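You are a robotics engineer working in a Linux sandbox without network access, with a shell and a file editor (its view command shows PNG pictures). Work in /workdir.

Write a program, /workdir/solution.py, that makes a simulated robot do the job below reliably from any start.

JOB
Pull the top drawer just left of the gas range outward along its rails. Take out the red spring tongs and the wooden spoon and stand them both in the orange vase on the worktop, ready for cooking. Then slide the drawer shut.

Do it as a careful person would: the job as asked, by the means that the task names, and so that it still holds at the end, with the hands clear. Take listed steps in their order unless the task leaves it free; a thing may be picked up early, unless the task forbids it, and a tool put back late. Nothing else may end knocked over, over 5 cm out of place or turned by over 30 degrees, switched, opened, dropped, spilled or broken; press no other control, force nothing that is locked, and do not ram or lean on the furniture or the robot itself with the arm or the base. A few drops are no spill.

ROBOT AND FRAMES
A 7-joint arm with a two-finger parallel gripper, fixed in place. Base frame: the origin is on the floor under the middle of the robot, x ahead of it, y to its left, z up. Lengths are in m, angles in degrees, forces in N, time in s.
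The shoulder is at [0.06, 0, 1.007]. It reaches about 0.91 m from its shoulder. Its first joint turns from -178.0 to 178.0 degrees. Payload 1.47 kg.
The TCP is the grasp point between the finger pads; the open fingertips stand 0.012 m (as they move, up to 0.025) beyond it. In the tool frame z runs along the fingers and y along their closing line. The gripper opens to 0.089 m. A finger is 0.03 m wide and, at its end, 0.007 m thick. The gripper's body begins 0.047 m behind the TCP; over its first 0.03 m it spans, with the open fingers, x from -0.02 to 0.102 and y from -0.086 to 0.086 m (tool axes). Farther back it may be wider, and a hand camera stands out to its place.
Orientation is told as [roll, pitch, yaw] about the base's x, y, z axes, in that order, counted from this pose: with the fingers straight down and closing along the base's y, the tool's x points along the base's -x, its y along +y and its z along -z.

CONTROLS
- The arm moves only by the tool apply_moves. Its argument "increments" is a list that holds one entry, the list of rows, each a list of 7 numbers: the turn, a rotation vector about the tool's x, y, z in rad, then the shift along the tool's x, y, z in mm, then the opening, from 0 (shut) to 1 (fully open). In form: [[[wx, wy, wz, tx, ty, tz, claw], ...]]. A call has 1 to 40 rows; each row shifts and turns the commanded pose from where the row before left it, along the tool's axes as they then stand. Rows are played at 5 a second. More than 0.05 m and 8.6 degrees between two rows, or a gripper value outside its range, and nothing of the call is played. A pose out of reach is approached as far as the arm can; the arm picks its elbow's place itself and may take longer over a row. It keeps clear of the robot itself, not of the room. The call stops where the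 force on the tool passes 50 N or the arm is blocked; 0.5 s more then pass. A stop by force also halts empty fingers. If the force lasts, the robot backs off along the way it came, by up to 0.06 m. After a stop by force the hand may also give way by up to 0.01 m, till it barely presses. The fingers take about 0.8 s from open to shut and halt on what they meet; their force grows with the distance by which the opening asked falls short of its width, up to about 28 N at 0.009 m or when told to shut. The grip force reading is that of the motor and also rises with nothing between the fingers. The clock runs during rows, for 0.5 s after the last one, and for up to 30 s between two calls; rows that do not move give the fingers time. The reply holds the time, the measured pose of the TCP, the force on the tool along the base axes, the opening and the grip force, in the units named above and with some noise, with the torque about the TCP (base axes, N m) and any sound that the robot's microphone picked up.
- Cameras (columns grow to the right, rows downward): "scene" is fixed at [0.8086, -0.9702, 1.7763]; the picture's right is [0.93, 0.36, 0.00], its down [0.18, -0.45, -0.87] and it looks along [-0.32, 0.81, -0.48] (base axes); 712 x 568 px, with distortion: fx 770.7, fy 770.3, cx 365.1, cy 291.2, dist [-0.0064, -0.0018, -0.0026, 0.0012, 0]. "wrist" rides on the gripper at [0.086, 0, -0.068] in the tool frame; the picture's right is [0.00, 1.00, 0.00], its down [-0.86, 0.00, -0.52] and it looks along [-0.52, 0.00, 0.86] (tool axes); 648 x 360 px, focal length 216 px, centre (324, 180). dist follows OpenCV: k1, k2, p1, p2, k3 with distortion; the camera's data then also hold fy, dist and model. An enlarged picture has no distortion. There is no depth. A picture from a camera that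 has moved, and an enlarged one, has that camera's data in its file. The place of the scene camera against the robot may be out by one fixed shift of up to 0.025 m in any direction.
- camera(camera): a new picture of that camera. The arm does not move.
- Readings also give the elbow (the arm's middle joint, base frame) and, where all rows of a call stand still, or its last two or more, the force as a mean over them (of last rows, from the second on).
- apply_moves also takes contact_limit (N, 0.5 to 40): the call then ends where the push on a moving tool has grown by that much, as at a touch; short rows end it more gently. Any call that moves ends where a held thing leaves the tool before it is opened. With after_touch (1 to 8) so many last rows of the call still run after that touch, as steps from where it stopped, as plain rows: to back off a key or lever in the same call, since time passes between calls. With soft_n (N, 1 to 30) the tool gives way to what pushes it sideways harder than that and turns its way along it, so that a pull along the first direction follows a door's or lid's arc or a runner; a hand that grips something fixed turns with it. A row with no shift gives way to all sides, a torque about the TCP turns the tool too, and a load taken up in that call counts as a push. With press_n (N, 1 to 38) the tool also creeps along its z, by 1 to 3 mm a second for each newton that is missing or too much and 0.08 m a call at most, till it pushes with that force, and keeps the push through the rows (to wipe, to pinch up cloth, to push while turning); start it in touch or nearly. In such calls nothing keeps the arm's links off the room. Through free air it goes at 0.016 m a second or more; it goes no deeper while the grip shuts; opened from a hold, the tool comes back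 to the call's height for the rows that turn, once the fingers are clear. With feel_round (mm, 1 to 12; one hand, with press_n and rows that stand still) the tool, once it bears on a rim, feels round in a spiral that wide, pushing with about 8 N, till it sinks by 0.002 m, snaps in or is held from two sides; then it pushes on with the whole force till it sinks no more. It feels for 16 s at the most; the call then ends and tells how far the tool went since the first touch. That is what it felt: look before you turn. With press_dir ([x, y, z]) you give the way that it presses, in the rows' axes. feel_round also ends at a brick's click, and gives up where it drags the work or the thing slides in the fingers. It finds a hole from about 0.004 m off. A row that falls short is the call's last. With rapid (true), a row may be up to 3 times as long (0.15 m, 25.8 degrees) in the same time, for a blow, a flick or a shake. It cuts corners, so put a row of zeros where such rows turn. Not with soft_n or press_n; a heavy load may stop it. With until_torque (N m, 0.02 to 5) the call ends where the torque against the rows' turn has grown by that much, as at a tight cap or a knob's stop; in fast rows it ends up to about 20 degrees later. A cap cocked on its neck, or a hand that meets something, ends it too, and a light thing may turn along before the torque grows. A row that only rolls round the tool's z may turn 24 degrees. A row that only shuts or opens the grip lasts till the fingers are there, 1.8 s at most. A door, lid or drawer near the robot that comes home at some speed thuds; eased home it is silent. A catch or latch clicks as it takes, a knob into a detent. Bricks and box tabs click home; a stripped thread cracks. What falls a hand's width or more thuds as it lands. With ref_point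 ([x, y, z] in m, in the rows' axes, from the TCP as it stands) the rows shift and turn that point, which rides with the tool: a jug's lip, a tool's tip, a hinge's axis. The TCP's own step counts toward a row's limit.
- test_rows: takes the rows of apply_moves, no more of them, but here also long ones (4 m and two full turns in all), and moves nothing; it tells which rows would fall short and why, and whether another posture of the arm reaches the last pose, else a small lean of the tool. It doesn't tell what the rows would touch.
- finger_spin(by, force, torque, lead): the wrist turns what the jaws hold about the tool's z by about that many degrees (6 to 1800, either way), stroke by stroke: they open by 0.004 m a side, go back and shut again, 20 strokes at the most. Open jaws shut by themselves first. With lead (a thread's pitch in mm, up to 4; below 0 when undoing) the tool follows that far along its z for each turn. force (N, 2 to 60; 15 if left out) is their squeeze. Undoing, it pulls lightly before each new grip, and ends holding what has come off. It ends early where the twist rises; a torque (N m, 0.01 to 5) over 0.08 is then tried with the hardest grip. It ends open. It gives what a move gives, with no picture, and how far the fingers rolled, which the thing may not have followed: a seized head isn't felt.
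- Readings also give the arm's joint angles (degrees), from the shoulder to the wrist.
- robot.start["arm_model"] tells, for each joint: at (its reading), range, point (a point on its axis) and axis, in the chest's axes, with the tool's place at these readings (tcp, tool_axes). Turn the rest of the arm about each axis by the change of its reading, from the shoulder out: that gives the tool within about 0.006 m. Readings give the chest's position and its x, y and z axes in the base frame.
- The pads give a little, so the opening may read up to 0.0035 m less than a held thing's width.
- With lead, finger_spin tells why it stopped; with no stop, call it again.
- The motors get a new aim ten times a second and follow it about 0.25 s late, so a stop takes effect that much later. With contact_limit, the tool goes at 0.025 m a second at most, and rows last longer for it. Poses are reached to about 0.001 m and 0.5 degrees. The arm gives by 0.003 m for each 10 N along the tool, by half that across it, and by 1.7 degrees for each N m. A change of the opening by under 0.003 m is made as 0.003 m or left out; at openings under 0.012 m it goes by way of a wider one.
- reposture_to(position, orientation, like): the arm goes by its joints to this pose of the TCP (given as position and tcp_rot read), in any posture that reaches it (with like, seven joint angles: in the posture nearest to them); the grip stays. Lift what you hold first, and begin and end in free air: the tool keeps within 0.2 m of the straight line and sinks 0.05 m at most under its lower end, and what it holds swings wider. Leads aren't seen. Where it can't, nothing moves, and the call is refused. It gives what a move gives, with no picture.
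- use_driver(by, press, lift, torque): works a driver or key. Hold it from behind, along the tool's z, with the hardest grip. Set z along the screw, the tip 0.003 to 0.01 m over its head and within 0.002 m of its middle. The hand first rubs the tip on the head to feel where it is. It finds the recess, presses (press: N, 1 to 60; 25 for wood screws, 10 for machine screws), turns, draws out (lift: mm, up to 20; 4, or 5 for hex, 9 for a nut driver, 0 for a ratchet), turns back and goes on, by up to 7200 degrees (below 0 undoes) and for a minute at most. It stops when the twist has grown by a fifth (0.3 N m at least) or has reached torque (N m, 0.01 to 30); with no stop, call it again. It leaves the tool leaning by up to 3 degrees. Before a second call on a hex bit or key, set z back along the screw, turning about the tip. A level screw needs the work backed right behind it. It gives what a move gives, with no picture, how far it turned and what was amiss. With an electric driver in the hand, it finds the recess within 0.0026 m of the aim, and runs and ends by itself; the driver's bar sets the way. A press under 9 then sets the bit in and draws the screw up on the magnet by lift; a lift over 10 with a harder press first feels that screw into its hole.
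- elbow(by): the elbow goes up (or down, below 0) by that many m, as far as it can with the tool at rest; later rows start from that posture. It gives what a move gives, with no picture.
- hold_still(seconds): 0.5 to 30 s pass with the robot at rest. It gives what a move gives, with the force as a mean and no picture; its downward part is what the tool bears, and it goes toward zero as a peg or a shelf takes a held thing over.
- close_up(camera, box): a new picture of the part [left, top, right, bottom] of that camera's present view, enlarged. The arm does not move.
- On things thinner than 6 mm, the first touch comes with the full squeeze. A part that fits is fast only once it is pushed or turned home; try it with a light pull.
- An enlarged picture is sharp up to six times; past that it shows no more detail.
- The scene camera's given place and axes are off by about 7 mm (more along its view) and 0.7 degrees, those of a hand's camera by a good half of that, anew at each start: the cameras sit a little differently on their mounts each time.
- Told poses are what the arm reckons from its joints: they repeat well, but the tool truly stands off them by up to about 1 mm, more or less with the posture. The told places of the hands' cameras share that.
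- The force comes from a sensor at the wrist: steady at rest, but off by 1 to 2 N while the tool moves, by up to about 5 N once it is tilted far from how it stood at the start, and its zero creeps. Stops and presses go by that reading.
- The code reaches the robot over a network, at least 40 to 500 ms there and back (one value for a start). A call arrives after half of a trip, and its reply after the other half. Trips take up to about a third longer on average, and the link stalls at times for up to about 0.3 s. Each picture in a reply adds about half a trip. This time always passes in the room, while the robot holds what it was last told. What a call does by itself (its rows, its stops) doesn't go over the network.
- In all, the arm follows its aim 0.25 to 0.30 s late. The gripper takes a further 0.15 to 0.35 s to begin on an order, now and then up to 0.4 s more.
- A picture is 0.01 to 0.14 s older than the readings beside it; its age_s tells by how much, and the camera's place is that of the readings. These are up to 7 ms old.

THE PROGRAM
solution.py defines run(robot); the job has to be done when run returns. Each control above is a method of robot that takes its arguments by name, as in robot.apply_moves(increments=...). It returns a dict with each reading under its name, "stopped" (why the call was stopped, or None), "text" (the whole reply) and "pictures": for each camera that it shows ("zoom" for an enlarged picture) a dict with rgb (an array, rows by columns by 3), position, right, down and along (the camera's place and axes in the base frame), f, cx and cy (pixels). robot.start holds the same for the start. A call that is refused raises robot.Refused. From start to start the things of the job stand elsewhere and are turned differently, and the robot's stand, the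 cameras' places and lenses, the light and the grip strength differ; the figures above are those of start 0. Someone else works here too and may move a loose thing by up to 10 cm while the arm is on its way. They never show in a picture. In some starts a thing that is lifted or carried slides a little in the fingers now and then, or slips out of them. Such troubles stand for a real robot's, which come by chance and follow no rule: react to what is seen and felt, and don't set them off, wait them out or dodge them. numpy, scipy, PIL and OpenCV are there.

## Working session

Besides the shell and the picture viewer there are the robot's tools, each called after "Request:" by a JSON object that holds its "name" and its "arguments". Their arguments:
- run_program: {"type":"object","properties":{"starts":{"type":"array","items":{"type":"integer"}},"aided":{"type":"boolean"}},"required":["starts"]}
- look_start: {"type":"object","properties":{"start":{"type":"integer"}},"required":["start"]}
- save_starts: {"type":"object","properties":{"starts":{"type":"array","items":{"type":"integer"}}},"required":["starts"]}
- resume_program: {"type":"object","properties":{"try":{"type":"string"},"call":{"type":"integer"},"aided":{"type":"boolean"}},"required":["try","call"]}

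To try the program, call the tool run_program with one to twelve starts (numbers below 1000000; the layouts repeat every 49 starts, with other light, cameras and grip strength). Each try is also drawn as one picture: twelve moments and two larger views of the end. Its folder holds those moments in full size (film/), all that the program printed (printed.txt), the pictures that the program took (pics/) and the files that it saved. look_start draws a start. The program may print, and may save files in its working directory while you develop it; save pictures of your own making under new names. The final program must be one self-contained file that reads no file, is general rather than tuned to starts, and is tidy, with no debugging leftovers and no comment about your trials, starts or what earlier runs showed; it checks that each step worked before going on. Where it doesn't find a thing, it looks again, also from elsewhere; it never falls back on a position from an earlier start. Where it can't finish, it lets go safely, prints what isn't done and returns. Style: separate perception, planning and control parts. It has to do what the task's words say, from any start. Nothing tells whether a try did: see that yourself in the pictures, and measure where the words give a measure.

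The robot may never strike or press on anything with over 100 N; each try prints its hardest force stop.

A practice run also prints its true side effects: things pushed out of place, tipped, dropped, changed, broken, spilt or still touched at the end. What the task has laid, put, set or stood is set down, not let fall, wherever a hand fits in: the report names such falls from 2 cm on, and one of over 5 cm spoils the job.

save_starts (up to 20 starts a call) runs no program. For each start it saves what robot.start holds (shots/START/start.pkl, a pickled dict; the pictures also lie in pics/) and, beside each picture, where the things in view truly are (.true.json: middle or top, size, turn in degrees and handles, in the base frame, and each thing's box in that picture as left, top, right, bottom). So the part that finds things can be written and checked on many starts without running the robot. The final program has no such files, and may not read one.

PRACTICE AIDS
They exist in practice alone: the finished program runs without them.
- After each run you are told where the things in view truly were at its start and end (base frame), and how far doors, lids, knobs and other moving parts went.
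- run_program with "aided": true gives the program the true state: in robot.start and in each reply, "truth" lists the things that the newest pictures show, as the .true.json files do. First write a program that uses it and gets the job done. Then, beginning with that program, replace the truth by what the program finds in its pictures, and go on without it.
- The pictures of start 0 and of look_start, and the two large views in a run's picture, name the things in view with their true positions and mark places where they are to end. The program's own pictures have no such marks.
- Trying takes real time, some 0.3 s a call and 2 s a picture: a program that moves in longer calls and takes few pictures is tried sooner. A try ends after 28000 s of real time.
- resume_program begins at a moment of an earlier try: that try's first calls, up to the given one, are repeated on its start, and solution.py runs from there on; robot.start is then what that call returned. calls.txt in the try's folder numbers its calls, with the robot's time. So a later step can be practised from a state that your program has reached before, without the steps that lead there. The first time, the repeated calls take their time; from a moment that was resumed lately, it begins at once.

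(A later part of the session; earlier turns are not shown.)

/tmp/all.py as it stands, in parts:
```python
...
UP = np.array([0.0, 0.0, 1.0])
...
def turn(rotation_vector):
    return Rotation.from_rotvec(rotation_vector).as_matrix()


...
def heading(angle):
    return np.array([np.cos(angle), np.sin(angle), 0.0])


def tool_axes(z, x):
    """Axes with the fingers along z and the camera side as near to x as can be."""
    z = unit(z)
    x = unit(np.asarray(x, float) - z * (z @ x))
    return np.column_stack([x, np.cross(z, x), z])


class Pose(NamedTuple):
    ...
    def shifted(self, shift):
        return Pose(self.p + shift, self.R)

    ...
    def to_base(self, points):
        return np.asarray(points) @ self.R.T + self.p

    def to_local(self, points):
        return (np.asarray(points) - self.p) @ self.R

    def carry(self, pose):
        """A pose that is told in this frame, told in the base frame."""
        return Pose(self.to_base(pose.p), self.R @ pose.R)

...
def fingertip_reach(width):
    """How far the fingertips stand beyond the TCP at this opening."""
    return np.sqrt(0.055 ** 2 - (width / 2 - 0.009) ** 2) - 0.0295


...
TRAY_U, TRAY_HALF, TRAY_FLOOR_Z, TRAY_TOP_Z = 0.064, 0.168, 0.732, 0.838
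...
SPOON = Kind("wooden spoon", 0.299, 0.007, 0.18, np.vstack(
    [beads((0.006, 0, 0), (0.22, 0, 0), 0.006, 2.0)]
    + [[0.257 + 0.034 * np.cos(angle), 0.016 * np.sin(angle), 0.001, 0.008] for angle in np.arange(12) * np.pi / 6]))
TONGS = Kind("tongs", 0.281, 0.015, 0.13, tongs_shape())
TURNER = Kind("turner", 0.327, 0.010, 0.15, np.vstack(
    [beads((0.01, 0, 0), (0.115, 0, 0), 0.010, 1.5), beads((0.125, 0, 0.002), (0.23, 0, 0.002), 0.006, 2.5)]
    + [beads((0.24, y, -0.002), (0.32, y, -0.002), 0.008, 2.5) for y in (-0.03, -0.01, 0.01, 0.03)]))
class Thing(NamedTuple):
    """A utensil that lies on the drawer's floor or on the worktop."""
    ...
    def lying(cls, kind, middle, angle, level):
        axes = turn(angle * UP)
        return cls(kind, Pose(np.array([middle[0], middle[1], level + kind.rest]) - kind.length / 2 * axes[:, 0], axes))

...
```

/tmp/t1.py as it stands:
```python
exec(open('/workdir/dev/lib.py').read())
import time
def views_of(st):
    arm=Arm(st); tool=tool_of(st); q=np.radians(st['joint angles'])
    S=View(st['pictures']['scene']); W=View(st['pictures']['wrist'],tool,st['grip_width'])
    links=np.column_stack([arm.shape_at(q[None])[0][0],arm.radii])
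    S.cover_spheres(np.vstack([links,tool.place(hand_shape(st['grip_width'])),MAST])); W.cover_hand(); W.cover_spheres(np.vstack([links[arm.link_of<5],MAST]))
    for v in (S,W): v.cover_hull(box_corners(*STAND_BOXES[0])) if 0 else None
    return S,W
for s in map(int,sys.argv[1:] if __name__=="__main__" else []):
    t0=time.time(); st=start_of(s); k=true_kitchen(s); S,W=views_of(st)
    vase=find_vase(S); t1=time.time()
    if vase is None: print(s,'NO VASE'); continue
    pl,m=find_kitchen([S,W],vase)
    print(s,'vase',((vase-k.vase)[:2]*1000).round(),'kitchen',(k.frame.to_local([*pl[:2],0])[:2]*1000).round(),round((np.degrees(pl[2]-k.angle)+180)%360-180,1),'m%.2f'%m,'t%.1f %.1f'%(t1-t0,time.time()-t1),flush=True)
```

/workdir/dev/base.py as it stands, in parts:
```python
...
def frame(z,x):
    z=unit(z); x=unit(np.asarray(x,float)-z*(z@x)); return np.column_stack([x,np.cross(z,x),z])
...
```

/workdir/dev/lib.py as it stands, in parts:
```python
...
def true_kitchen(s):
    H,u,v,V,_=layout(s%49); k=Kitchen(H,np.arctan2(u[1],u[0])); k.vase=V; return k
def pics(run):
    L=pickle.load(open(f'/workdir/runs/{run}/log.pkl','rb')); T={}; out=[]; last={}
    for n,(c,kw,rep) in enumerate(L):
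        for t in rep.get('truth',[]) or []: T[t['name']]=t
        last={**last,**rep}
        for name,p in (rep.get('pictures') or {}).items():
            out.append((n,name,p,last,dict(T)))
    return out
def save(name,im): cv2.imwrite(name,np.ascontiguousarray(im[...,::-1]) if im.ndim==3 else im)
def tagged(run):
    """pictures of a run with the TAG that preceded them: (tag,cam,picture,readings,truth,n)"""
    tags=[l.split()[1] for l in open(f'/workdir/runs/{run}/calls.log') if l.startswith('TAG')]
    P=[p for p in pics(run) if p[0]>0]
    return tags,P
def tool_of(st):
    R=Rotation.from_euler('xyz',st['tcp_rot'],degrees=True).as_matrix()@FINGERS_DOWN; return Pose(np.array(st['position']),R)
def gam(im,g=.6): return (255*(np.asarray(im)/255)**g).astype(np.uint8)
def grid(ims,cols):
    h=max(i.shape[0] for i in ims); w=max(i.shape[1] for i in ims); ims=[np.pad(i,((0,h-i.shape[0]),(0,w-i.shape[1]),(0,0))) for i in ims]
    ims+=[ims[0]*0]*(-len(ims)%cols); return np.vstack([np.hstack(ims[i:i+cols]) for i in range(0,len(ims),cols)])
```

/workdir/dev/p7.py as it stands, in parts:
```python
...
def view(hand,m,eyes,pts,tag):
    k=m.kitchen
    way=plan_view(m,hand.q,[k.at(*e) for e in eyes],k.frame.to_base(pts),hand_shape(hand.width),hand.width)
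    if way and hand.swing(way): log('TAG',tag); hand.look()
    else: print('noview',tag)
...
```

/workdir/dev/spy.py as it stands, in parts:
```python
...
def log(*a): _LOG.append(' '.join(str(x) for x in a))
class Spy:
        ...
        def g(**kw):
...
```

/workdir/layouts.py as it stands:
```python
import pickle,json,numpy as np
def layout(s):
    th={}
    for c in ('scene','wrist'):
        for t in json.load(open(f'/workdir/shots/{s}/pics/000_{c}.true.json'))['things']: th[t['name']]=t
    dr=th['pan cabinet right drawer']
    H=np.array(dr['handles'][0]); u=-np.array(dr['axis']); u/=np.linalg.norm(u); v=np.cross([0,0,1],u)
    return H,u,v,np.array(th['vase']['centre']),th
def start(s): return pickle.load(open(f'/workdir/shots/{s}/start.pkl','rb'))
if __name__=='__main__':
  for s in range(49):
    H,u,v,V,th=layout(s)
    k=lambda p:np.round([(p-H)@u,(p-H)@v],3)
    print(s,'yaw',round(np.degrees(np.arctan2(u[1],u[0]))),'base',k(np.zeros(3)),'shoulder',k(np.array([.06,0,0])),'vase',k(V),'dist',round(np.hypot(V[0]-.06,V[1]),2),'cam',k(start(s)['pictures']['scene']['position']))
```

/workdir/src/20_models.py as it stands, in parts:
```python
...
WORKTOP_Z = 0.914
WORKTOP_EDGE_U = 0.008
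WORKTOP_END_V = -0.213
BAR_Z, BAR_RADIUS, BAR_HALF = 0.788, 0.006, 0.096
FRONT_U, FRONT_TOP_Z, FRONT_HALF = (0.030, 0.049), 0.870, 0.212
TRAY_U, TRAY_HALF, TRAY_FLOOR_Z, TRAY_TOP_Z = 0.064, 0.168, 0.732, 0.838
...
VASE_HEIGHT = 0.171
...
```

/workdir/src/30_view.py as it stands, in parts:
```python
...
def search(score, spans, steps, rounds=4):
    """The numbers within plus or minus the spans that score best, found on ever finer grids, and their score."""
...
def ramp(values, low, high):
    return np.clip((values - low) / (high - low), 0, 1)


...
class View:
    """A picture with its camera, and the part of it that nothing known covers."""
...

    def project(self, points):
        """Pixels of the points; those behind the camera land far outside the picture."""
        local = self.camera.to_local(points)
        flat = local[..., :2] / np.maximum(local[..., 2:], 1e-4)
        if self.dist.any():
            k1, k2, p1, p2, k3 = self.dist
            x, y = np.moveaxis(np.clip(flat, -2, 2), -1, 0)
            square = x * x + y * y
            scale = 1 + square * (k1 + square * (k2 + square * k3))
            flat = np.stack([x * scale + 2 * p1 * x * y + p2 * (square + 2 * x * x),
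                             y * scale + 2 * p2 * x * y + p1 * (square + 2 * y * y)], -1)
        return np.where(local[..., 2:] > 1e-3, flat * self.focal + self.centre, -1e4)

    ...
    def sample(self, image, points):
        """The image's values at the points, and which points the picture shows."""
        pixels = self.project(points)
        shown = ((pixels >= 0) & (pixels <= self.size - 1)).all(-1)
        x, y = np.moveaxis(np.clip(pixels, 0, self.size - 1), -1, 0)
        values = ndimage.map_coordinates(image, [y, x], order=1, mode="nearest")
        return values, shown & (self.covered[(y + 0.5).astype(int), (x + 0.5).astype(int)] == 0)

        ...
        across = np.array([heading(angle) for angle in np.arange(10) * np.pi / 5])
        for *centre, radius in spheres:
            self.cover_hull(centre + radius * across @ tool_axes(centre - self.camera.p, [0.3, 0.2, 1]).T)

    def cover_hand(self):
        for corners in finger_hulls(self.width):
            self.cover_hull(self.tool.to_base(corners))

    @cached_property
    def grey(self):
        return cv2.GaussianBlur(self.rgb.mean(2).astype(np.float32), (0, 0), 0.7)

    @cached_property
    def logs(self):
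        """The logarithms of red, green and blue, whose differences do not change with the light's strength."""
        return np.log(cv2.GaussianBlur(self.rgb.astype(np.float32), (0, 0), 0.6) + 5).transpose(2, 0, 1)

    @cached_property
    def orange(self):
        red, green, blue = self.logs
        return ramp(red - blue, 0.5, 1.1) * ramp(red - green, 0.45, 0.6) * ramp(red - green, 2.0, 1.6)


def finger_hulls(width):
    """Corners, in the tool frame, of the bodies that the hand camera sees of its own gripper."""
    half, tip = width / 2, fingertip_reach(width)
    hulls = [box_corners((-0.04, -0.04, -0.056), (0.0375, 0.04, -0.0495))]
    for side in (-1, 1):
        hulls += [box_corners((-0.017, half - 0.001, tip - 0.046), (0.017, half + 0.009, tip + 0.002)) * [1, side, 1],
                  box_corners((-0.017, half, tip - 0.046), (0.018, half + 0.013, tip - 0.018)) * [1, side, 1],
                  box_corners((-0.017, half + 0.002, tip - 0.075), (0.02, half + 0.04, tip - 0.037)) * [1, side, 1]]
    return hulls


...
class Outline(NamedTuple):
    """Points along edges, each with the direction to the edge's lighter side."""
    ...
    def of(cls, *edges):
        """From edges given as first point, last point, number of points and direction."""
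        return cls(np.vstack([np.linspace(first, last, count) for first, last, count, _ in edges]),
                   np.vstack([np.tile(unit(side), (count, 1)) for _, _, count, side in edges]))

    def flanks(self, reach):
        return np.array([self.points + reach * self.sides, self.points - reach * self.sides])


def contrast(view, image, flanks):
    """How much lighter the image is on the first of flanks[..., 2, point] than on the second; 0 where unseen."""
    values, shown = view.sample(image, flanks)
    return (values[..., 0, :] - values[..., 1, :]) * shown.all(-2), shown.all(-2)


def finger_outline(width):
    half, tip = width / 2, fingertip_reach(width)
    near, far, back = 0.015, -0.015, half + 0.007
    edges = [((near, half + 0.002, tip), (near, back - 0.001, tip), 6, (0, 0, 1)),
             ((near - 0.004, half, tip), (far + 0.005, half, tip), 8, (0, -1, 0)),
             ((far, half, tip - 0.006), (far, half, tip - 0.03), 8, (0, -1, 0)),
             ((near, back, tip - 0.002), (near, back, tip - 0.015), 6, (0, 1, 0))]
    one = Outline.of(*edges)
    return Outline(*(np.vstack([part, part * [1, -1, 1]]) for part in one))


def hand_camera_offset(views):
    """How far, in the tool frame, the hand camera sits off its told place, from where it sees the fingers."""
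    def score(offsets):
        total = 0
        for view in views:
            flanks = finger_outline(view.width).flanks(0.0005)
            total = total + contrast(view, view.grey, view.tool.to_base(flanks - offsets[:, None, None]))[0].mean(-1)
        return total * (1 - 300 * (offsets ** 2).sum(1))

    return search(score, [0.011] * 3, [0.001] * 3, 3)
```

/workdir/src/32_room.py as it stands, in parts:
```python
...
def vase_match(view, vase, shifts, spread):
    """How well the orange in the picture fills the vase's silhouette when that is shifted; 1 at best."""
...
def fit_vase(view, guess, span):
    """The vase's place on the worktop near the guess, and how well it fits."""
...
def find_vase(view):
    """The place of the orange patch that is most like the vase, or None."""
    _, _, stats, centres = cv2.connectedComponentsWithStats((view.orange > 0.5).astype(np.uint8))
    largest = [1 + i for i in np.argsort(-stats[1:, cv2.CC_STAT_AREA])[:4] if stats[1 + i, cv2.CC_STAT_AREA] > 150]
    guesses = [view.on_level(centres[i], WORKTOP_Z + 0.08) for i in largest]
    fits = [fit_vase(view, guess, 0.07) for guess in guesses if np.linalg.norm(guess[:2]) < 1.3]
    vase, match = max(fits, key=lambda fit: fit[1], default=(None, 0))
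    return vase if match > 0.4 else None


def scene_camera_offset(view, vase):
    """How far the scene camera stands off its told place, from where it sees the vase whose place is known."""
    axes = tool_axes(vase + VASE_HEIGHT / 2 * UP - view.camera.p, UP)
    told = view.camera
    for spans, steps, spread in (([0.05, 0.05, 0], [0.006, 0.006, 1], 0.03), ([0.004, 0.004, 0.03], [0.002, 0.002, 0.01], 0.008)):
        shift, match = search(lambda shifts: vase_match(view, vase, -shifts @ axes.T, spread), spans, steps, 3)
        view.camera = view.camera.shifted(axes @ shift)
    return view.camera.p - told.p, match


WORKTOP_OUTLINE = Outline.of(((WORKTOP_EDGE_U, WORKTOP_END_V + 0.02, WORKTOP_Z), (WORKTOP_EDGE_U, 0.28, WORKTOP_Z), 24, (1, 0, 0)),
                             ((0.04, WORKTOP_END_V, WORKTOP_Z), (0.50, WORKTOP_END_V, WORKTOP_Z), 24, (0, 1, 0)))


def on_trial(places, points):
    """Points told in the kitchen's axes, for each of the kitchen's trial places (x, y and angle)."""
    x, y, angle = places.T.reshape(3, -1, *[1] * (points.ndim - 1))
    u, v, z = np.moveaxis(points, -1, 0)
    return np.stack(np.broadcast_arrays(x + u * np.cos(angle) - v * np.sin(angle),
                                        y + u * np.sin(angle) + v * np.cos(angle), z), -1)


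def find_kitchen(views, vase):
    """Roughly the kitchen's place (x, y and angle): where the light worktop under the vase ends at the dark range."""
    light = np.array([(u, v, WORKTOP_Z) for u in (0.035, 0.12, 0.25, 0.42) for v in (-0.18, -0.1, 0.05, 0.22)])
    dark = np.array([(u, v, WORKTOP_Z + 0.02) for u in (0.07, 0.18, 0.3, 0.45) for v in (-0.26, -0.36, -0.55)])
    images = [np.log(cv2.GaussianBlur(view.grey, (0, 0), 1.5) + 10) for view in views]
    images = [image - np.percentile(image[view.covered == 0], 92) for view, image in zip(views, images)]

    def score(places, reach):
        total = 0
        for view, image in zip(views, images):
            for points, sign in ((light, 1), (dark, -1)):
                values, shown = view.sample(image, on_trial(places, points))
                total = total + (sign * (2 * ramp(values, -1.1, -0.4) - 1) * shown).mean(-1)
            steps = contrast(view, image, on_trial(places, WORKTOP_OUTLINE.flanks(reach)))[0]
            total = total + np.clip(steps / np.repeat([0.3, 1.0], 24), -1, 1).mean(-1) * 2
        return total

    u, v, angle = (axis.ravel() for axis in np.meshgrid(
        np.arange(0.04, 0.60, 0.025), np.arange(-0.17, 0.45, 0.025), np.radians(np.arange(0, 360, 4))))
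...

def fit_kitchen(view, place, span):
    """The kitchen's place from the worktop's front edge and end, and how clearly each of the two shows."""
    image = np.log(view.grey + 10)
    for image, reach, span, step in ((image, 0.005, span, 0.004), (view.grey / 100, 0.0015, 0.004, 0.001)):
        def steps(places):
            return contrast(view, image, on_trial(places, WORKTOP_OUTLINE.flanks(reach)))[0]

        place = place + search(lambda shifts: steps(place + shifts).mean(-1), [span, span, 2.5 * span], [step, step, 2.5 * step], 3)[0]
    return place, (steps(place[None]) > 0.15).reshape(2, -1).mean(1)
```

View /tmp/v/a.png

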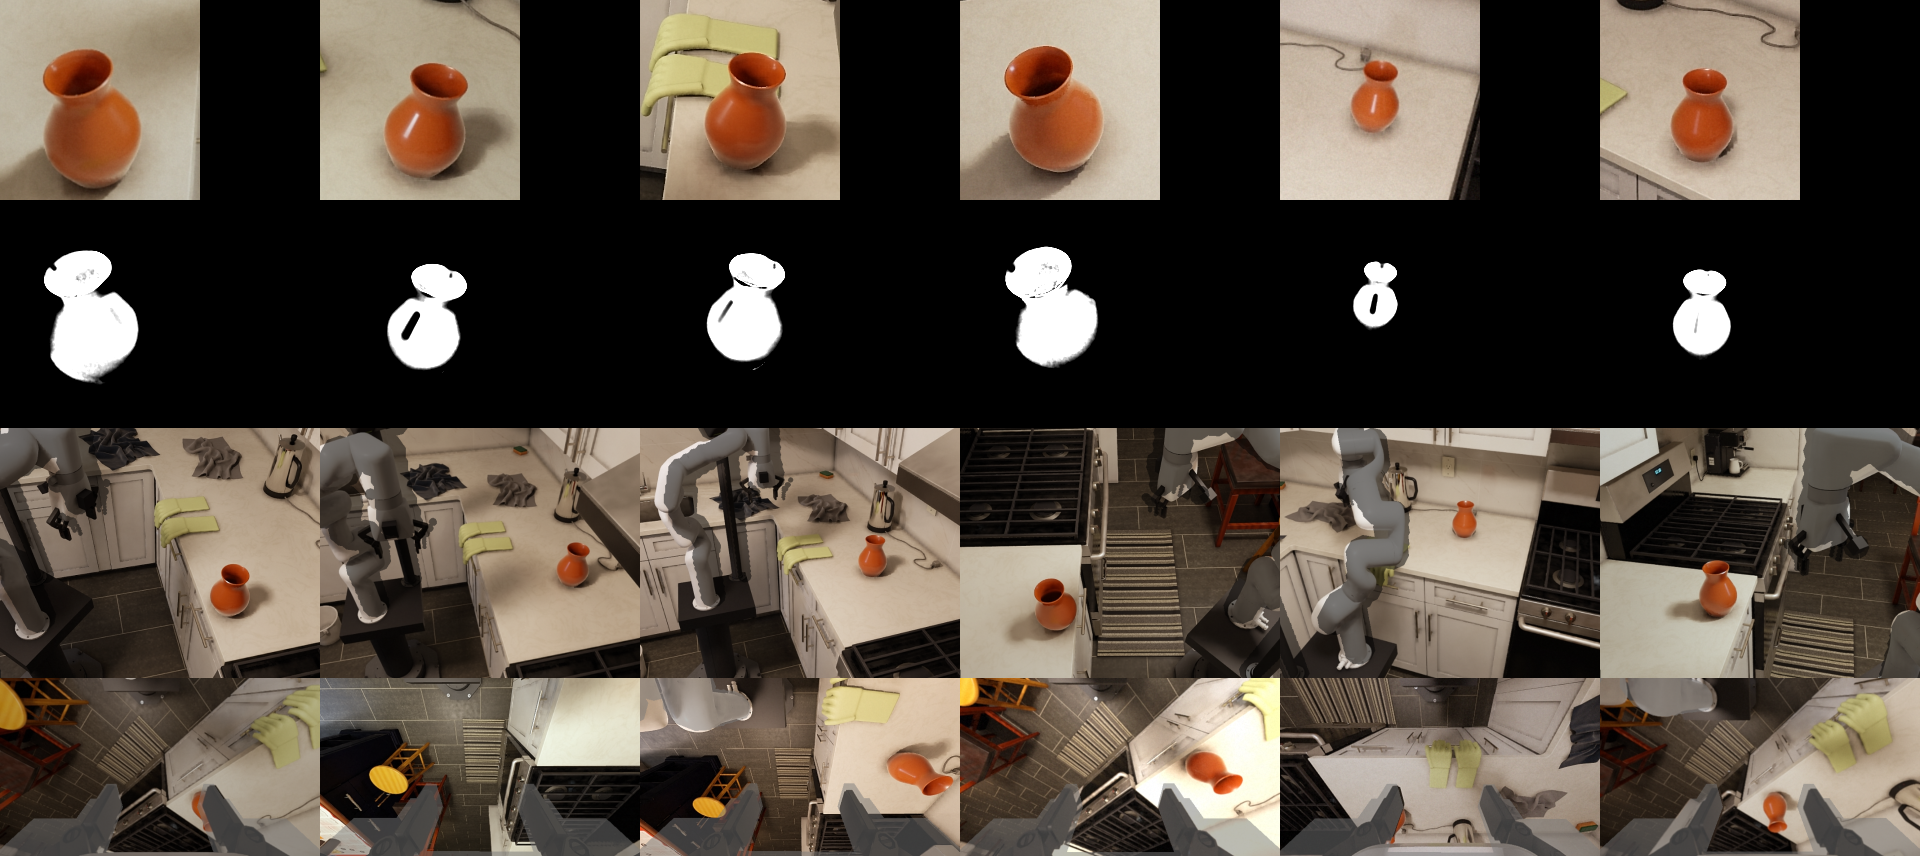

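```bash
cd /workdir && python - <<'E'
s=open('/workdir/src/30_view.py').read()
s=s.replace("return ramp(red - blue, 0.5, 1.1) * ramp(red - green, 0.45, 0.6) * ramp(red - green, 2.0, 1.6)","return ramp(red - blue, 0.3, 0.6) * ramp(red - green, 0.2, 0.45)")
open('/workdir/src/30_view.py','w').write(s)
s=open('/workdir/src/32_room.py').read()
a=s.index('def scene_camera_offset'); b=s.index('def fit_kitchen')
s=s[:a]+'''def scene_camera_offset(view, vase):
    """How far the scene camera stands off its told place, from where it sees the vase whose place is known."""
    across = tool_axes(vase + VASE_HEIGHT / 2 * UP - view.camera.p, UP)[:, :2].T
    offset, _ = search(lambda shifts: vase_match(view, vase, -shifts @ across, 0.025), [0.06] * 2, [0.006] * 2)
    return offset @ across


WORKTOP_OUTLINE = Outline.of(
    ((WORKTOP_EDGE_U, WORKTOP_END_V + 0.02, WORKTOP_Z), (WORKTOP_EDGE_U, 0.28, WORKTOP_Z), 24, (1, 0, 0)),
    ((0.04, WORKTOP_END_V, WORKTOP_Z), (0.50, WORKTOP_END_V, WORKTOP_Z), 24, (0, 1, 0)))
CUPBOARD_OUTLINE = Outline.of(((FRONT_U[0], -0.18, PLINTH_Z), (FRONT_U[0], 0.6, PLINTH_Z), 12, (-2, 0, 1)),
                              ((FRONT_U[0], WORKTOP_END_V, 0.15), (FRONT_U[0], WORKTOP_END_V, 0.7), 12, (0, 1, 0)))


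def on_trial(places, points):
    """Points told in the kitchen's axes, for each of the kitchen's trial places (x, y and angle)."""
    x, y, angle = places.T.reshape(3, -1, *[1] * (points.ndim - 1))
    u, v, z = np.moveaxis(points, -1, 0)
    return np.stack(np.broadcast_arrays(x + u * np.cos(angle) - v * np.sin(angle),
                                        y + u * np.sin(angle) + v * np.cos(angle), z), -1)


def kitchen_match(view, image, places, reach):
    """How well each trial place explains the light worktop and cupboards beside the dark range and floor."""
    light = np.array([(u, v, WORKTOP_Z) for u in (0.035, 0.12, 0.25, 0.42) for v in (-0.18, -0.1, 0.05, 0.22)])
    dark = np.array([(u, v, WORKTOP_Z + 0.02) for u in (0.07, 0.18, 0.3, 0.45) for v in (-0.26, -0.36, -0.55)])
    match = 0
    for points, sign in ((light, 1), (dark, -1)):
        values, shown = view.sample(image, on_trial(places, points))
        match = match + (sign * (2 * ramp(values, -1.1, -0.4) - 1) * shown).mean(-1)
    front, end = np.split(contrast(view, image, on_trial(places, WORKTOP_OUTLINE.flanks(reach)))[0], 2, -1)
    cupboards = contrast(view, image, on_trial(places, CUPBOARD_OUTLINE.flanks(1.5 * reach)))[0]
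    x, y = (view.camera.p[:2] - places[:, :2]).T
    facing = ramp(x * np.cos(places[:, 2]) + y * np.sin(places[:, 2]), 0.03, -0.08)
    return (match + np.clip(end, -1, 1).mean(-1) + (1 - facing) * np.clip(2 * front, -1, 1).mean(-1)
            + facing * (np.clip(np.minimum(5 * front, 2.5 - 2.5 * front), -1, 1).mean(-1) + np.clip(2 * cupboards, -1, 1).mean(-1)))


def find_kitchen(views, vase):
    """Roughly the kitchen's place (x, y and angle), given that the vase stands on the worktop."""
    images = [np.log(cv2.GaussianBlur(view.grey, (0, 0), 1.2) + 10) for view in views]
    images = [image - np.percentile(image[view.covered == 0], 92) for view, image in zip(views, images)]

    def score(places, reach):
        return sum(kitchen_match(view, image, places, reach) for view, image in zip(views, images))

    u, v, angle = (axis.ravel() for axis in np.meshgrid(
        np.arange(0.04, 0.60, 0.025), np.arange(-0.17, 0.45, 0.025), np.radians(np.arange(0, 360, 4))))
    places = np.column_stack([vase[0] - u * np.cos(angle) + v * np.sin(angle),
                              vase[1] - u * np.sin(angle) - v * np.cos(angle), angle])
    places = places[places[:, 0] * np.cos(angle) + places[:, 1] * np.sin(angle) > 0.15]
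    scores = np.concatenate([score(part, 0.025) for part in np.array_split(places, len(places) // 2000 + 1)])
    fits = [(search(lambda shifts: score(place + shifts, 0.015), [0.024, 0.024, 0.05], [0.008, 0.008, 0.017], 2), place)
            for place in places[np.argsort(-scores)[:16]]]
    (shift, match), place = max(fits, key=lambda fit: fit[0][1])
    return place + shift, match


'''+s[b:]
s=s.replace("return vase if match > 0.4 else None","return vase if match > 0.35 else None")
open('/workdir/src/32_room.py','w').write(s)
s=open('/workdir/src/20_models.py').read().replace("WORKTOP_END_V = -0.213\n","WORKTOP_END_V = -0.213\nPLINTH_Z = 0.10\n"); open('/workdir/src/20_models.py','w').write(s)
E
sed -i "s/print(s,'vase',/print(s,'%.2f'%fit_vase(S,vase,.01)[1],'vase',/" /tmp/t1.py
(OMP_NUM_THREADS=1 python /tmp/t1.py $(seq 0 24) > /tmp/o1 2>&1 &  OMP_NUM_THREADS=1 python /tmp/t1.py $(seq 25 48) > /tmp/o2 2>&1; wait); paste /tmp/o1 /tmp/o2 | sed 's/ t[0-9.]* [0-9.]*//g; s/kitchen//g; s/vase//g'
```

```text
0 0.65  [-7. -8.]  [-8. -7.] 1.7 m6.69	25 0.66  [-12. -32.]  [-49. -15.] 0.6 m5.86
1 0.58  [-22. -33.]  [-32.  -9.] -1.4 m5.60	26 0.71  [-3. 11.]  [6. 8.] 1.8 m6.81
2 0.71  [ -9. -30.]  [-27.   6.] 0.9 m5.17	27 0.67  [-4. -6.]  [-18.  12.] 0.7 m6.70
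3 0.56  [ 8. 34.]  [-18.  24.] 3.0 m5.51	28 0.66  [-18.  20.]  [-11.  10.] 0.9 m7.00
4 0.56  [ 6. 17.]  [  7. -25.] 3.7 m5.58	29 0.66  [ 7. 14.]  [-16.   1.] -0.1 m6.11
5 0.59  [ 46. -12.]  [-26. -20.] 2.6 m4.39	30 0.66  [11. -7.]  [-5.  1.] -0.7 m5.46
6 0.56  [-19.  18.]  [-17.  -1.] 0.7 m6.19	31 0.75  [-16.  10.]  [-28.   3.] -0.4 m7.16
7 0.58  [-30.  49.]  [-27.  -5.] -1.9 m5.73	32 0.66  [-18.   3.]  [-25.  -0.] 0.7 m7.47
8 0.61  [ 11. -26.]  [-5.  6.] -1.4 m4.23	33 0.50  [25. -3.]  [-11.   7.] -2.6 m7.59
9 0.58  [-1.  7.]  [-18.   9.] 0.4 m7.08	34 0.46  [-24.   3.]  [-1.  9.] -0.0 m6.15
10 0.71  [-19.  10.]  [-25.   5.] 0.3 m6.29	35 0.68  [ 27. -38.]  [-36. -29.] 2.7 m5.85
11 0.67  [-3.  0.]  [-15.   7.] 1.0 m6.81	36 0.62  [21. -7.]  [  4. -25.] 1.7 m6.93
12 0.74  [-33. -12.]  [-44.  -7.] 0.2 m5.66	37 NO VASE
13 0.76  [-7. -8.]  [-18.  12.] 0.5 m6.45	38 0.67  [-3. 17.]  [-22.   4.] 0.3 m7.10
14 0.71  [ 27. -20.]  [-13. -18.] 3.9 m5.37	39 0.71  [-23. -15.]  [-29.  -4.] -0.0 m5.58
15 0.76  [  8. -25.]  [-20. -12.] -1.0 m6.18	40 0.67  [16. -7.]  [-12.   5.] -0.0 m7.00
16 0.67  [20. 10.]  [-15. -12.] 0.8 m6.04	41 0.59  [-29.  11.]  [-4.  9.] 1.5 m6.96
17 0.59  [13.  2.]  [ 5. 10.] -0.2 m6.47	42 0.63  [14. -8.]  [-19.  15.] -3.6 m7.46
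18 0.70  [-0. 15.]  [-8. 12.] -0.3 m8.04	43 0.57  [-14.  -5.]  [-13.   5.] 1.1 m6.93
19 0.59  [11. 12.]  [-2. 16.] 0.6 m5.75	44 0.72  [-4.  9.]  [-1.  4.] -0.1 m6.40
20 0.61  [-4. 18.]  [-6. -4.] -0.3 m6.01	45 0.71  [ 3. 25.]  [-30.  18.] 1.8 m5.85
21 0.72  [19. 12.]  [3. 4.] 0.1 m6.24	46 0.58  [-10. -11.]  [-7. -4.] 0.9 m7.07
22 0.70  [ 7. 15.]  [-3.  0.] 1.3 m6.64	47 0.73  [43. 13.]  [10. 12.] -2.1 m5.77
23 0.66  [ 11. -25.]  [-24.  11.] -0.3 m7.68	48 0.61  [-17.   9.]  [-18.  13.] 0.4 m5.99
24 0.70  [ 11. -22.]  [-32. -15.] 1.7 m5.73	
```

```bash
cd /workdir && python - <<'E'
s=open('/workdir/src/30_view.py').read()
a=s.index('    @cached_property\n    def orange'); b=s.index('def finger_hulls')
s=s[:a]+'''    @cached_property
    def warmth(self):
        """How much redder than green each pixel is, beyond what the picture's white surfaces are."""
        red, green, blue = self.logs
        return red - green - np.median((red - green)[blue >= np.percentile(blue, 85)])

    @cached_property
    def orange(self):
        return ramp(self.warmth, 0.14, 0.36) * ramp(self.grey, 12, 25)


'''+s[b:]
open('/workdir/src/30_view.py','w').write(s)
s=open('/workdir/src/32_room.py').read()
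s=s.replace("(view.orange > 0.5).astype(np.uint8))","((view.warmth > 0.5) & (view.grey > 25)).astype(np.uint8))")
open('/workdir/src/32_room.py','w').write(s)
E
(OMP_NUM_THREADS=1 python /tmp/t1.py $(seq 0 24) > /tmp/o1 2>&1 &  OMP_NUM_THREADS=1 python /tmp/t1.py $(seq 25 48) > /tmp/o2 2>&1; wait); cat /tmp/o1 /tmp/o2 | awk '{printf "%s:%s ",$1,$2}'; echo
cat > /tmp/t3.py <<'E'
exec(open('/workdir/dev/lib.py').read())
def wview(p):
    v=View(p[2],tool_of(p[3]),p[3]['grip_width']); return v
rng=np.random.default_rng(0)
for r in sorted(os.listdir('/workdir/runs')):
    if r[:3] not in('009','010'): continue
    s=int(r.split('start')[1]); k=true_kitchen(s); tags,_=tagged(r); P=[p for p in pics(r) if p[1]=='wrist']
    V=[wview(p) for p in P]; W=[v for v in V if v.width>.085]
    d,sc=hand_camera_offset(W[:2]); d2,sc2=hand_camera_offset(W)
    out=[]
    for use in (0*d,d2):
        v=wview(P[1]); v.camera=v.camera.shifted(v.tool.R@use); v.cover_hand()
        pl,cl=fit_kitchen(v,np.array([*k.frame.p[:2],k.angle])+rng.uniform(-1,1,3)*[.03,.03,.05],.05)
        vs,m=fit_vase(v,k.vase,.03)
        out.append('%s %+.2f'%((k.frame.to_local([*pl[:2],0])[:2]*1000).round(1),np.degrees(pl[2]-k.angle))+(' V%s %.2f'%(((vs-k.vase)[:2]*1000).round(1),m) if use.any() and m>.2 else ''))
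    print(s,(d*1000).round(1),'%.0f'%sc,(d2*1000).round(1),len(W),'|',out[0],'|',out[1],cl.round(1))
E
OMP_NUM_THREADS=1 python /tmp/t3.py
```

```text
0:0.68 1:0.58 2:0.71 3:0.58 4:0.57 5:0.65 6:0.63 7:0.63 8:0.62 9:0.65 10:0.71 11:0.70 12:0.75 13:0.76 14:0.74 15:0.72 16:0.69 17:0.69 18:0.74 19:0.61 20:0.60 21:0.72 22:0.74 23:0.69 24:0.72 25:0.67 26:0.72 27:0.68 28:0.66 29:0.68 30:0.65 31:0.75 32:0.66 33:0.60 34:0.58 35:0.71 36:0.65 37:0.63 38:0.68 39:0.71 40:0.68 41:0.64 42:0.63 43:0.63 44:0.70 45:0.71 46:0.62 47:0.74 48:0.61 
13 [0.6 3.8 1.3] 59 [0.8 3.8 1.1] 3 | [-3.   1.7] +0.29 | [-0.1 -1.2] +0.28 [1.  0.9]
14 [-3.4  1.6 -2. ] 47 [-3.4  1.6 -2.1] 4 | [2.8 4.4] +0.46 | [0.2 0.9] +0.46 [0.7 0.9]
18 [ 2.8 -3.2  0.8] 67 [ 3.  -3.2  0.8] 4 | [-1.7 -4.8] +0.31 | [-0.6 -0.4] +0.31 V[-2.8  1.4] 0.53 [1.  0.9]
26 [ 2.  -1.6  0.3] 36 [ 2.6 -1.  -1. ] 3 | [-0.4 -2.2] +0.43 | [ 0.  -1.3] +0.52 [0.9 1. ]
0 [-4.8 -2.4  5.8] 59 [-5.2 -2.4  5.4] 4 | [ 2.7 -5.2] -0.42 | [ 0.5 -2.1] -0.37 [0.9 1. ]
1 [-4.2 -1.6  2.2] 57 [-4.4 -1.6  2.4] 4 | [ 2. -2.] +0.02 | [-0.7 -1.1] +0.02 V[-0.6 -0.4] 0.76 [0.7 1. ]
17 [-3.8 -1.6  5.6] 128 [-3.8 -1.6  5.6] 4 | [-2.9  2.6] -0.36 | [-0.3  3.8] -0.38 V[-1.6  1.8] 0.65 [1.  0.9]
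20 [-0.6  0.4 10.8] 81 [-0.6  0.4 10.6] 4 | [-5.1 -7.4] -0.34 | [-0.2 -0.5] -0.31 [1. 1.]
24 [0.5 1.2 4.5] 37 [-3.4 -0.2  7.8] 4 | [-0.6 -5.8] -0.06 | [ 0.9 -1.9] +0.02 [1.  0.9]
25 [-5.2  1.4  1.1] 60 [-5.2  1.4  1.9] 4 | [0.1 2.7] +0.57 | [-1.1  0.6] +0.54 V[-1.2 -0.5] 0.70 [0.7 1. ]
26 [ 1.6 -1.8  0.6] 36 [ 2.4 -1.4 -0.4] 4 | [-0.6 -2.2] +0.49 | [-0.6 -0.2] +0.47 [0.9 1. ]
3 [-3.2 -3.4  8.4] 92 [-3.  -3.6  7.8] 4 | [-6.  -1.7] +0.12 | [-0.5  2.4] +0.17 V[-1.3  0.6] 0.49 [1. 1.]
34 [-0.4  1.2  2. ] 22 [ 1.6  2.4 -0.2] 4 | [-4.3  4.2] -0.28 | [-1.7  2.9] -0.25 V[-3.1 -3.5] 0.70 [1.  0.7]
4 [ 1.8 -2.2 -6.5] 66 [ 1.9 -2.2 -6.9] 4 | [5.2 4.7] -0.03 | [2.1 2.8] +0.00 [0.8 0.9]
41 [-3.6 -3.2  5.4] 46 [-3.6 -3.6  5.4] 4 | [ 1.4 -4.7] +0.03 | [-0.6 -0.1] +0.09 V[-2.7  0.6] 0.35 [0.9 1. ]
45 [-2.6  1.6 -1.4] 73 [-2.8  1.6 -1.4] 4 | [ 2.6 -1.6] +0.23 | [0.9 1.5] +0.26 V[-1.3  1.7] 0.75 [0.8 1. ]
```

```bash
cd /workdir && python - <<'E'
s=open('/workdir/src/30_view.py').read()
a=s.index('def finger_outline')
s=s[:a]+'''def finger_outline(width):
    half, tip = width / 2 + 0.0005, fingertip_reach(width) - 0.0002
    near, far, back = 0.015, -0.015, half + 0.0065
    one = Outline.of(((near, half + 0.002, tip), (near, back - 0.001, tip), 6, (0, 0, 1)),
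                     ((near - 0.004, half, tip), (far + 0.005, half, tip), 8, (0, -1, 0)),
                     ((far, half, tip - 0.006), (far, half, tip - 0.03), 8, (0, -1, 0)),
                     ((near, back, tip - 0.002), (near, back, tip - 0.015), 6, (0, 1, 0)))
    return Outline(*(np.vstack([part, part * [1, -1, 1]]) for part in one))


def hand_camera_error(views):
    """The hand camera's shift (in its own axes) and roll on its mount, from where it sees the fingers.

    Also tells how clearly the fainter of the two fingers stands out.
    """
    def steps(errors):
        total = 0
        for view in views:
            told = view.camera.to_local(view.tool.to_base(finger_outline(view.width).flanks(0.0005)))
            seen = told - errors[:, None, None, :3]
            seen = seen - errors[:, 3, None, None, None] * np.cross(UP, seen)
            total = total + contrast(view, view.grey, view.camera.to_base(seen))[0]
        return total.reshape(len(errors), 2, -1).mean(-1)

    def score(errors):
        return np.sqrt(np.maximum(steps(errors), 0) + 5).sum(1) * (1 - 150 * (errors ** 2).sum(1))

    error = search(score, [0.011, 0.011, 0.012, 0], [0.0007, 0.0007, 0.002, 1], 1)[0]
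    error = error + search(lambda changes: score(error + changes), [0.001, 0.001, 0.002, 0.018], [0.0005, 0.0005, 0.001, 0.006])[0]
    return error, steps(error[None]).min()


'''
s=s.replace('''    def project(self, points):''','''    def correct(self, error):
        """Puts the camera where it truly is: shifted along its own axes and rolled about its line of sight."""
        self.camera = self.camera.carry(Pose(error[:3], turn(error[3] * UP)))

    def project(self, points):''')
open('/workdir/src/30_view.py','w').write(s)
s=open('/tmp/t3.py').read().replace('hand_camera_offset','hand_camera_error').replace('v.camera=v.camera.shifted(v.tool.R@use)','v.correct(use)').replace("(0*d,d2)","(d2,)").replace("out[0],'|',out[1]","out[0]")
s+='''
D=[]
for s in range(49):
    st=start_of(s); d,sc=hand_camera_error([View(st['pictures']['wrist'],tool_of(st),st['grip_width'])]); D.append([*d*1000,sc])
D=np.array(D); g=D[:,4]>15; print(g.sum(),D[g].mean(0).round(1),D[g].std(0).round(1))
'''
open('/tmp/t3.py','w').write(s)
E
OMP_NUM_THREADS=1 python /tmp/t3.py
```

```text
13 [ 3.9 -1.2 -0.2  7.5] 45 [ 4.  -1.2 -0.2  6. ] 3 | [ 0.4 -1.5] -0.08 [1.  0.9]
14 [ 1.6  3.8 -0.8  6. ] 35 [2.1 3.7 0.1 9.4] 4 | [1.2 0.8] -0.11 [0.7 0.9]
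18 [-2.8 -3.8 -2.5  8.8] 31 [-3.1 -2.9 -2.2  1.3] 4 | [-0.6 -1.1] +0.25 V[-2.8  1.2] 0.52 [1.  0.9]
26 [-2.4 -1.4  0.3  1.3] 18 [-1.7 -1.5 -1.7 -1. ] 3 | [-0.6 -0.7] +0.57 [0.9 1. ]
0 [-2.8  1.5  6.3 -9.7] 47 [-2.8  1.6  6.2 -8.8] 4 | [-0.4 -2.2] +0.12 [0.9 1. ]
1 [-1.6  2.5  3.1  1.6] 41 [-1.7  2.6  3.1  0.3] 4 | [-0.8 -1.8] +0.05 V[-0.4  0. ] 0.78 [0.8 1. ]
17 [-2.   0.4  5.2 -6.4] 71 [-2.1  0.4  5.2 -5.8] 4 | [-1.1  1.5] -0.02 V[-0.5  1.5] 0.65 [1. 1.]
20 [ 0.4 -5.   8.7 -1.6] 52 [ 0.3 -4.9  8.5 -3.6] 4 | [-0.7 -0.9] -0.11 [1. 1.]
24 [-0.8 -1.7  7.2 -1.6] 29 [-0.3 -1.3  7.1  1.1] 4 | [ 1.  -1.8] -0.10 [1.  0.9]
25 [ 1.9  3.3  2.6 10. ] 44 [1.7 3.3 2.8 7. ] 4 | [-0.3 -0.1] +0.14 V[0.2 0.6] 0.72 [0.7 1. ]
26 [-2.  -1.6 -0.5  1.3] 21 [-1.2 -1.9 -2.5  1.8] 4 | [-0.1 -0.6] +0.39 [0.8 1. ]
3 [-3.4 -1.6  7.7  0.2] 60 [-3.5 -1.5  7.5 -0.6] 4 | [-0.7  1.8] +0.22 V[-1.   1.6] 0.50 [1. 1.]
34 [ -0.2  -0.6   3.  -10.6] 4 [ 2.4 -1.3 -1.8 -1.2] 4 | [-2.1  2.6] -0.23 V[-3.2 -2.8] 0.71 [1.  0.7]
4 [-2.3  1.9 -7.6 -1.4] 40 [-2.3  2.1 -8.1 -1.6] 4 | [1.8 2.6] +0.06 [0.8 0.9]
41 [-3.1  0.4  5.7  2.5] 29 [-3.5  0.2  5.4  1. ] 4 | [-0.5 -0.3] +0.01 V[-1.7  1.3] 0.35 [0.9 1. ]
45 [ 1.7  3.1 -1.   3.6] 53 [ 1.7  3.2 -1.   0.8] 4 | [0.5 0.7] +0.24 V[-0.5  1.5] 0.77 [0.8 1. ]
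25 [-0.7 -0.9  1.  -0.5 45. ] [ 2.7  3.   4.4  5.1 23.1]
```

```bash
cd /workdir
cat > dev/data.py <<'E'
exec(open('/workdir/dev/lib.py').read())
import time
def true_thing(T,kind):
    t=T.get(kind.name)
    if not t: return None
    a=np.radians(t['yaw']); c=np.array(t['centre'])
    if kind is TONGS:
        h=np.array(t['handles'][0]); s=np.sign((h-c)@heading(a+np.pi/2))
        c=c+s*.014*heading(a+np.pi/2)-.0065*heading(a)
    return Thing.lying(kind,c,a,WORKTOP_Z if c[2]>.9 else TRAY_FLOOR_Z)
def load(r):
    """list of dict(tag,cam,view,truth,read) with calibrated wrist views"""
    s=int(r.split('start')[1]); tags,P=tagged(r); P0=[p for p in pics(r) if p[0]==0]; out=[]
    tags=['start']*len(P0)+tags+['end']*3
    for tag,p in zip(tags,P0+P):
        w=p[1]=='wrist' or (p[1]=='zoom' and p[2]['position'][2]<1.5 and np.linalg.norm(np.array(p[2]['position'])-p[3]['position'])<.13)
        out.append(dict(tag=tag,cam=p[1],wrist=w,view=View(p[2],tool_of(p[3]),p[3]['grip_width']),truth=p[4],read=p[3],n=p[0],s=s))
    f=f'/workdir/runs/{r}/cal.npy'
    if not os.path.exists(f): np.save(f,hand_camera_error([d['view'] for d in out if d['cam']=='wrist' and d['tag'] not in('hover',)][:9])[0])
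    e=np.load(f)
    for d in out:
        if d['wrist']: d['view'].correct(e); d['view'].cover_hand()
        d['k']=k=true_kitchen(s); k.pull=d['truth'].get('pan cabinet right drawer',{}).get('now',0)
    return out
RUNS=sorted(os.listdir('/workdir/runs'))
E
cat > /tmp/t4.py <<'E'
exec(open('/workdir/dev/data.py').read())
ims=[]
for r,tag,i in (('013_start2','top',0),('013_start34','top',0),('013_start37','top',0),('013_start14','top',0),('013_start41','aim',0),('013_start6','aim',3)):
    d=[d for d in load(r) if d['tag']==tag][i]; v=d['view']; k=d['k']
    u,w=np.meshgrid(np.arange(.04,.5,.0015)-k.pull,np.arange(.19,-.19,-.0015)); pts=k.frame.to_base(np.stack([u,w,0*u+.74],-1))
    L=[v.sample(x,pts) for x in v.logs]; sh=L[0][1]; R,G,B=[x[0] for x in L]
    rgb=(np.exp(np.stack([R,G,B],-1))-5).clip(0,255); rgb=gam(rgb)*sh[...,None]
    def hp(x,g): x=x-cv2.medianBlur(((x-x.min())/np.ptp(x)*255).astype(np.uint8),31)/255*np.ptp(x)-x.min(); return np.repeat((128+g*x*sh).clip(0,255).astype(np.uint8)[...,None],3,2)
    rgb=np.ascontiguousarray(rgb)
    for kind in (TONGS,SPOON,TURNER):
        t=true_thing(d['truth'],kind)
        for p in k.frame.to_local(t.ends): cv2.circle(rgb,(int((p[0]+k.pull-.04)/.0015),int((.19-p[1])/.0015)),2,(0,0,255),-1)
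    ims+=[rgb,hp(R-G,700),hp(G-B,500),hp(G,250)]
save('/tmp/v/a.png',grid(ims,4))
E
OMP_NUM_THREADS=1 python /tmp/t4.py
```

```text
(no output)
```

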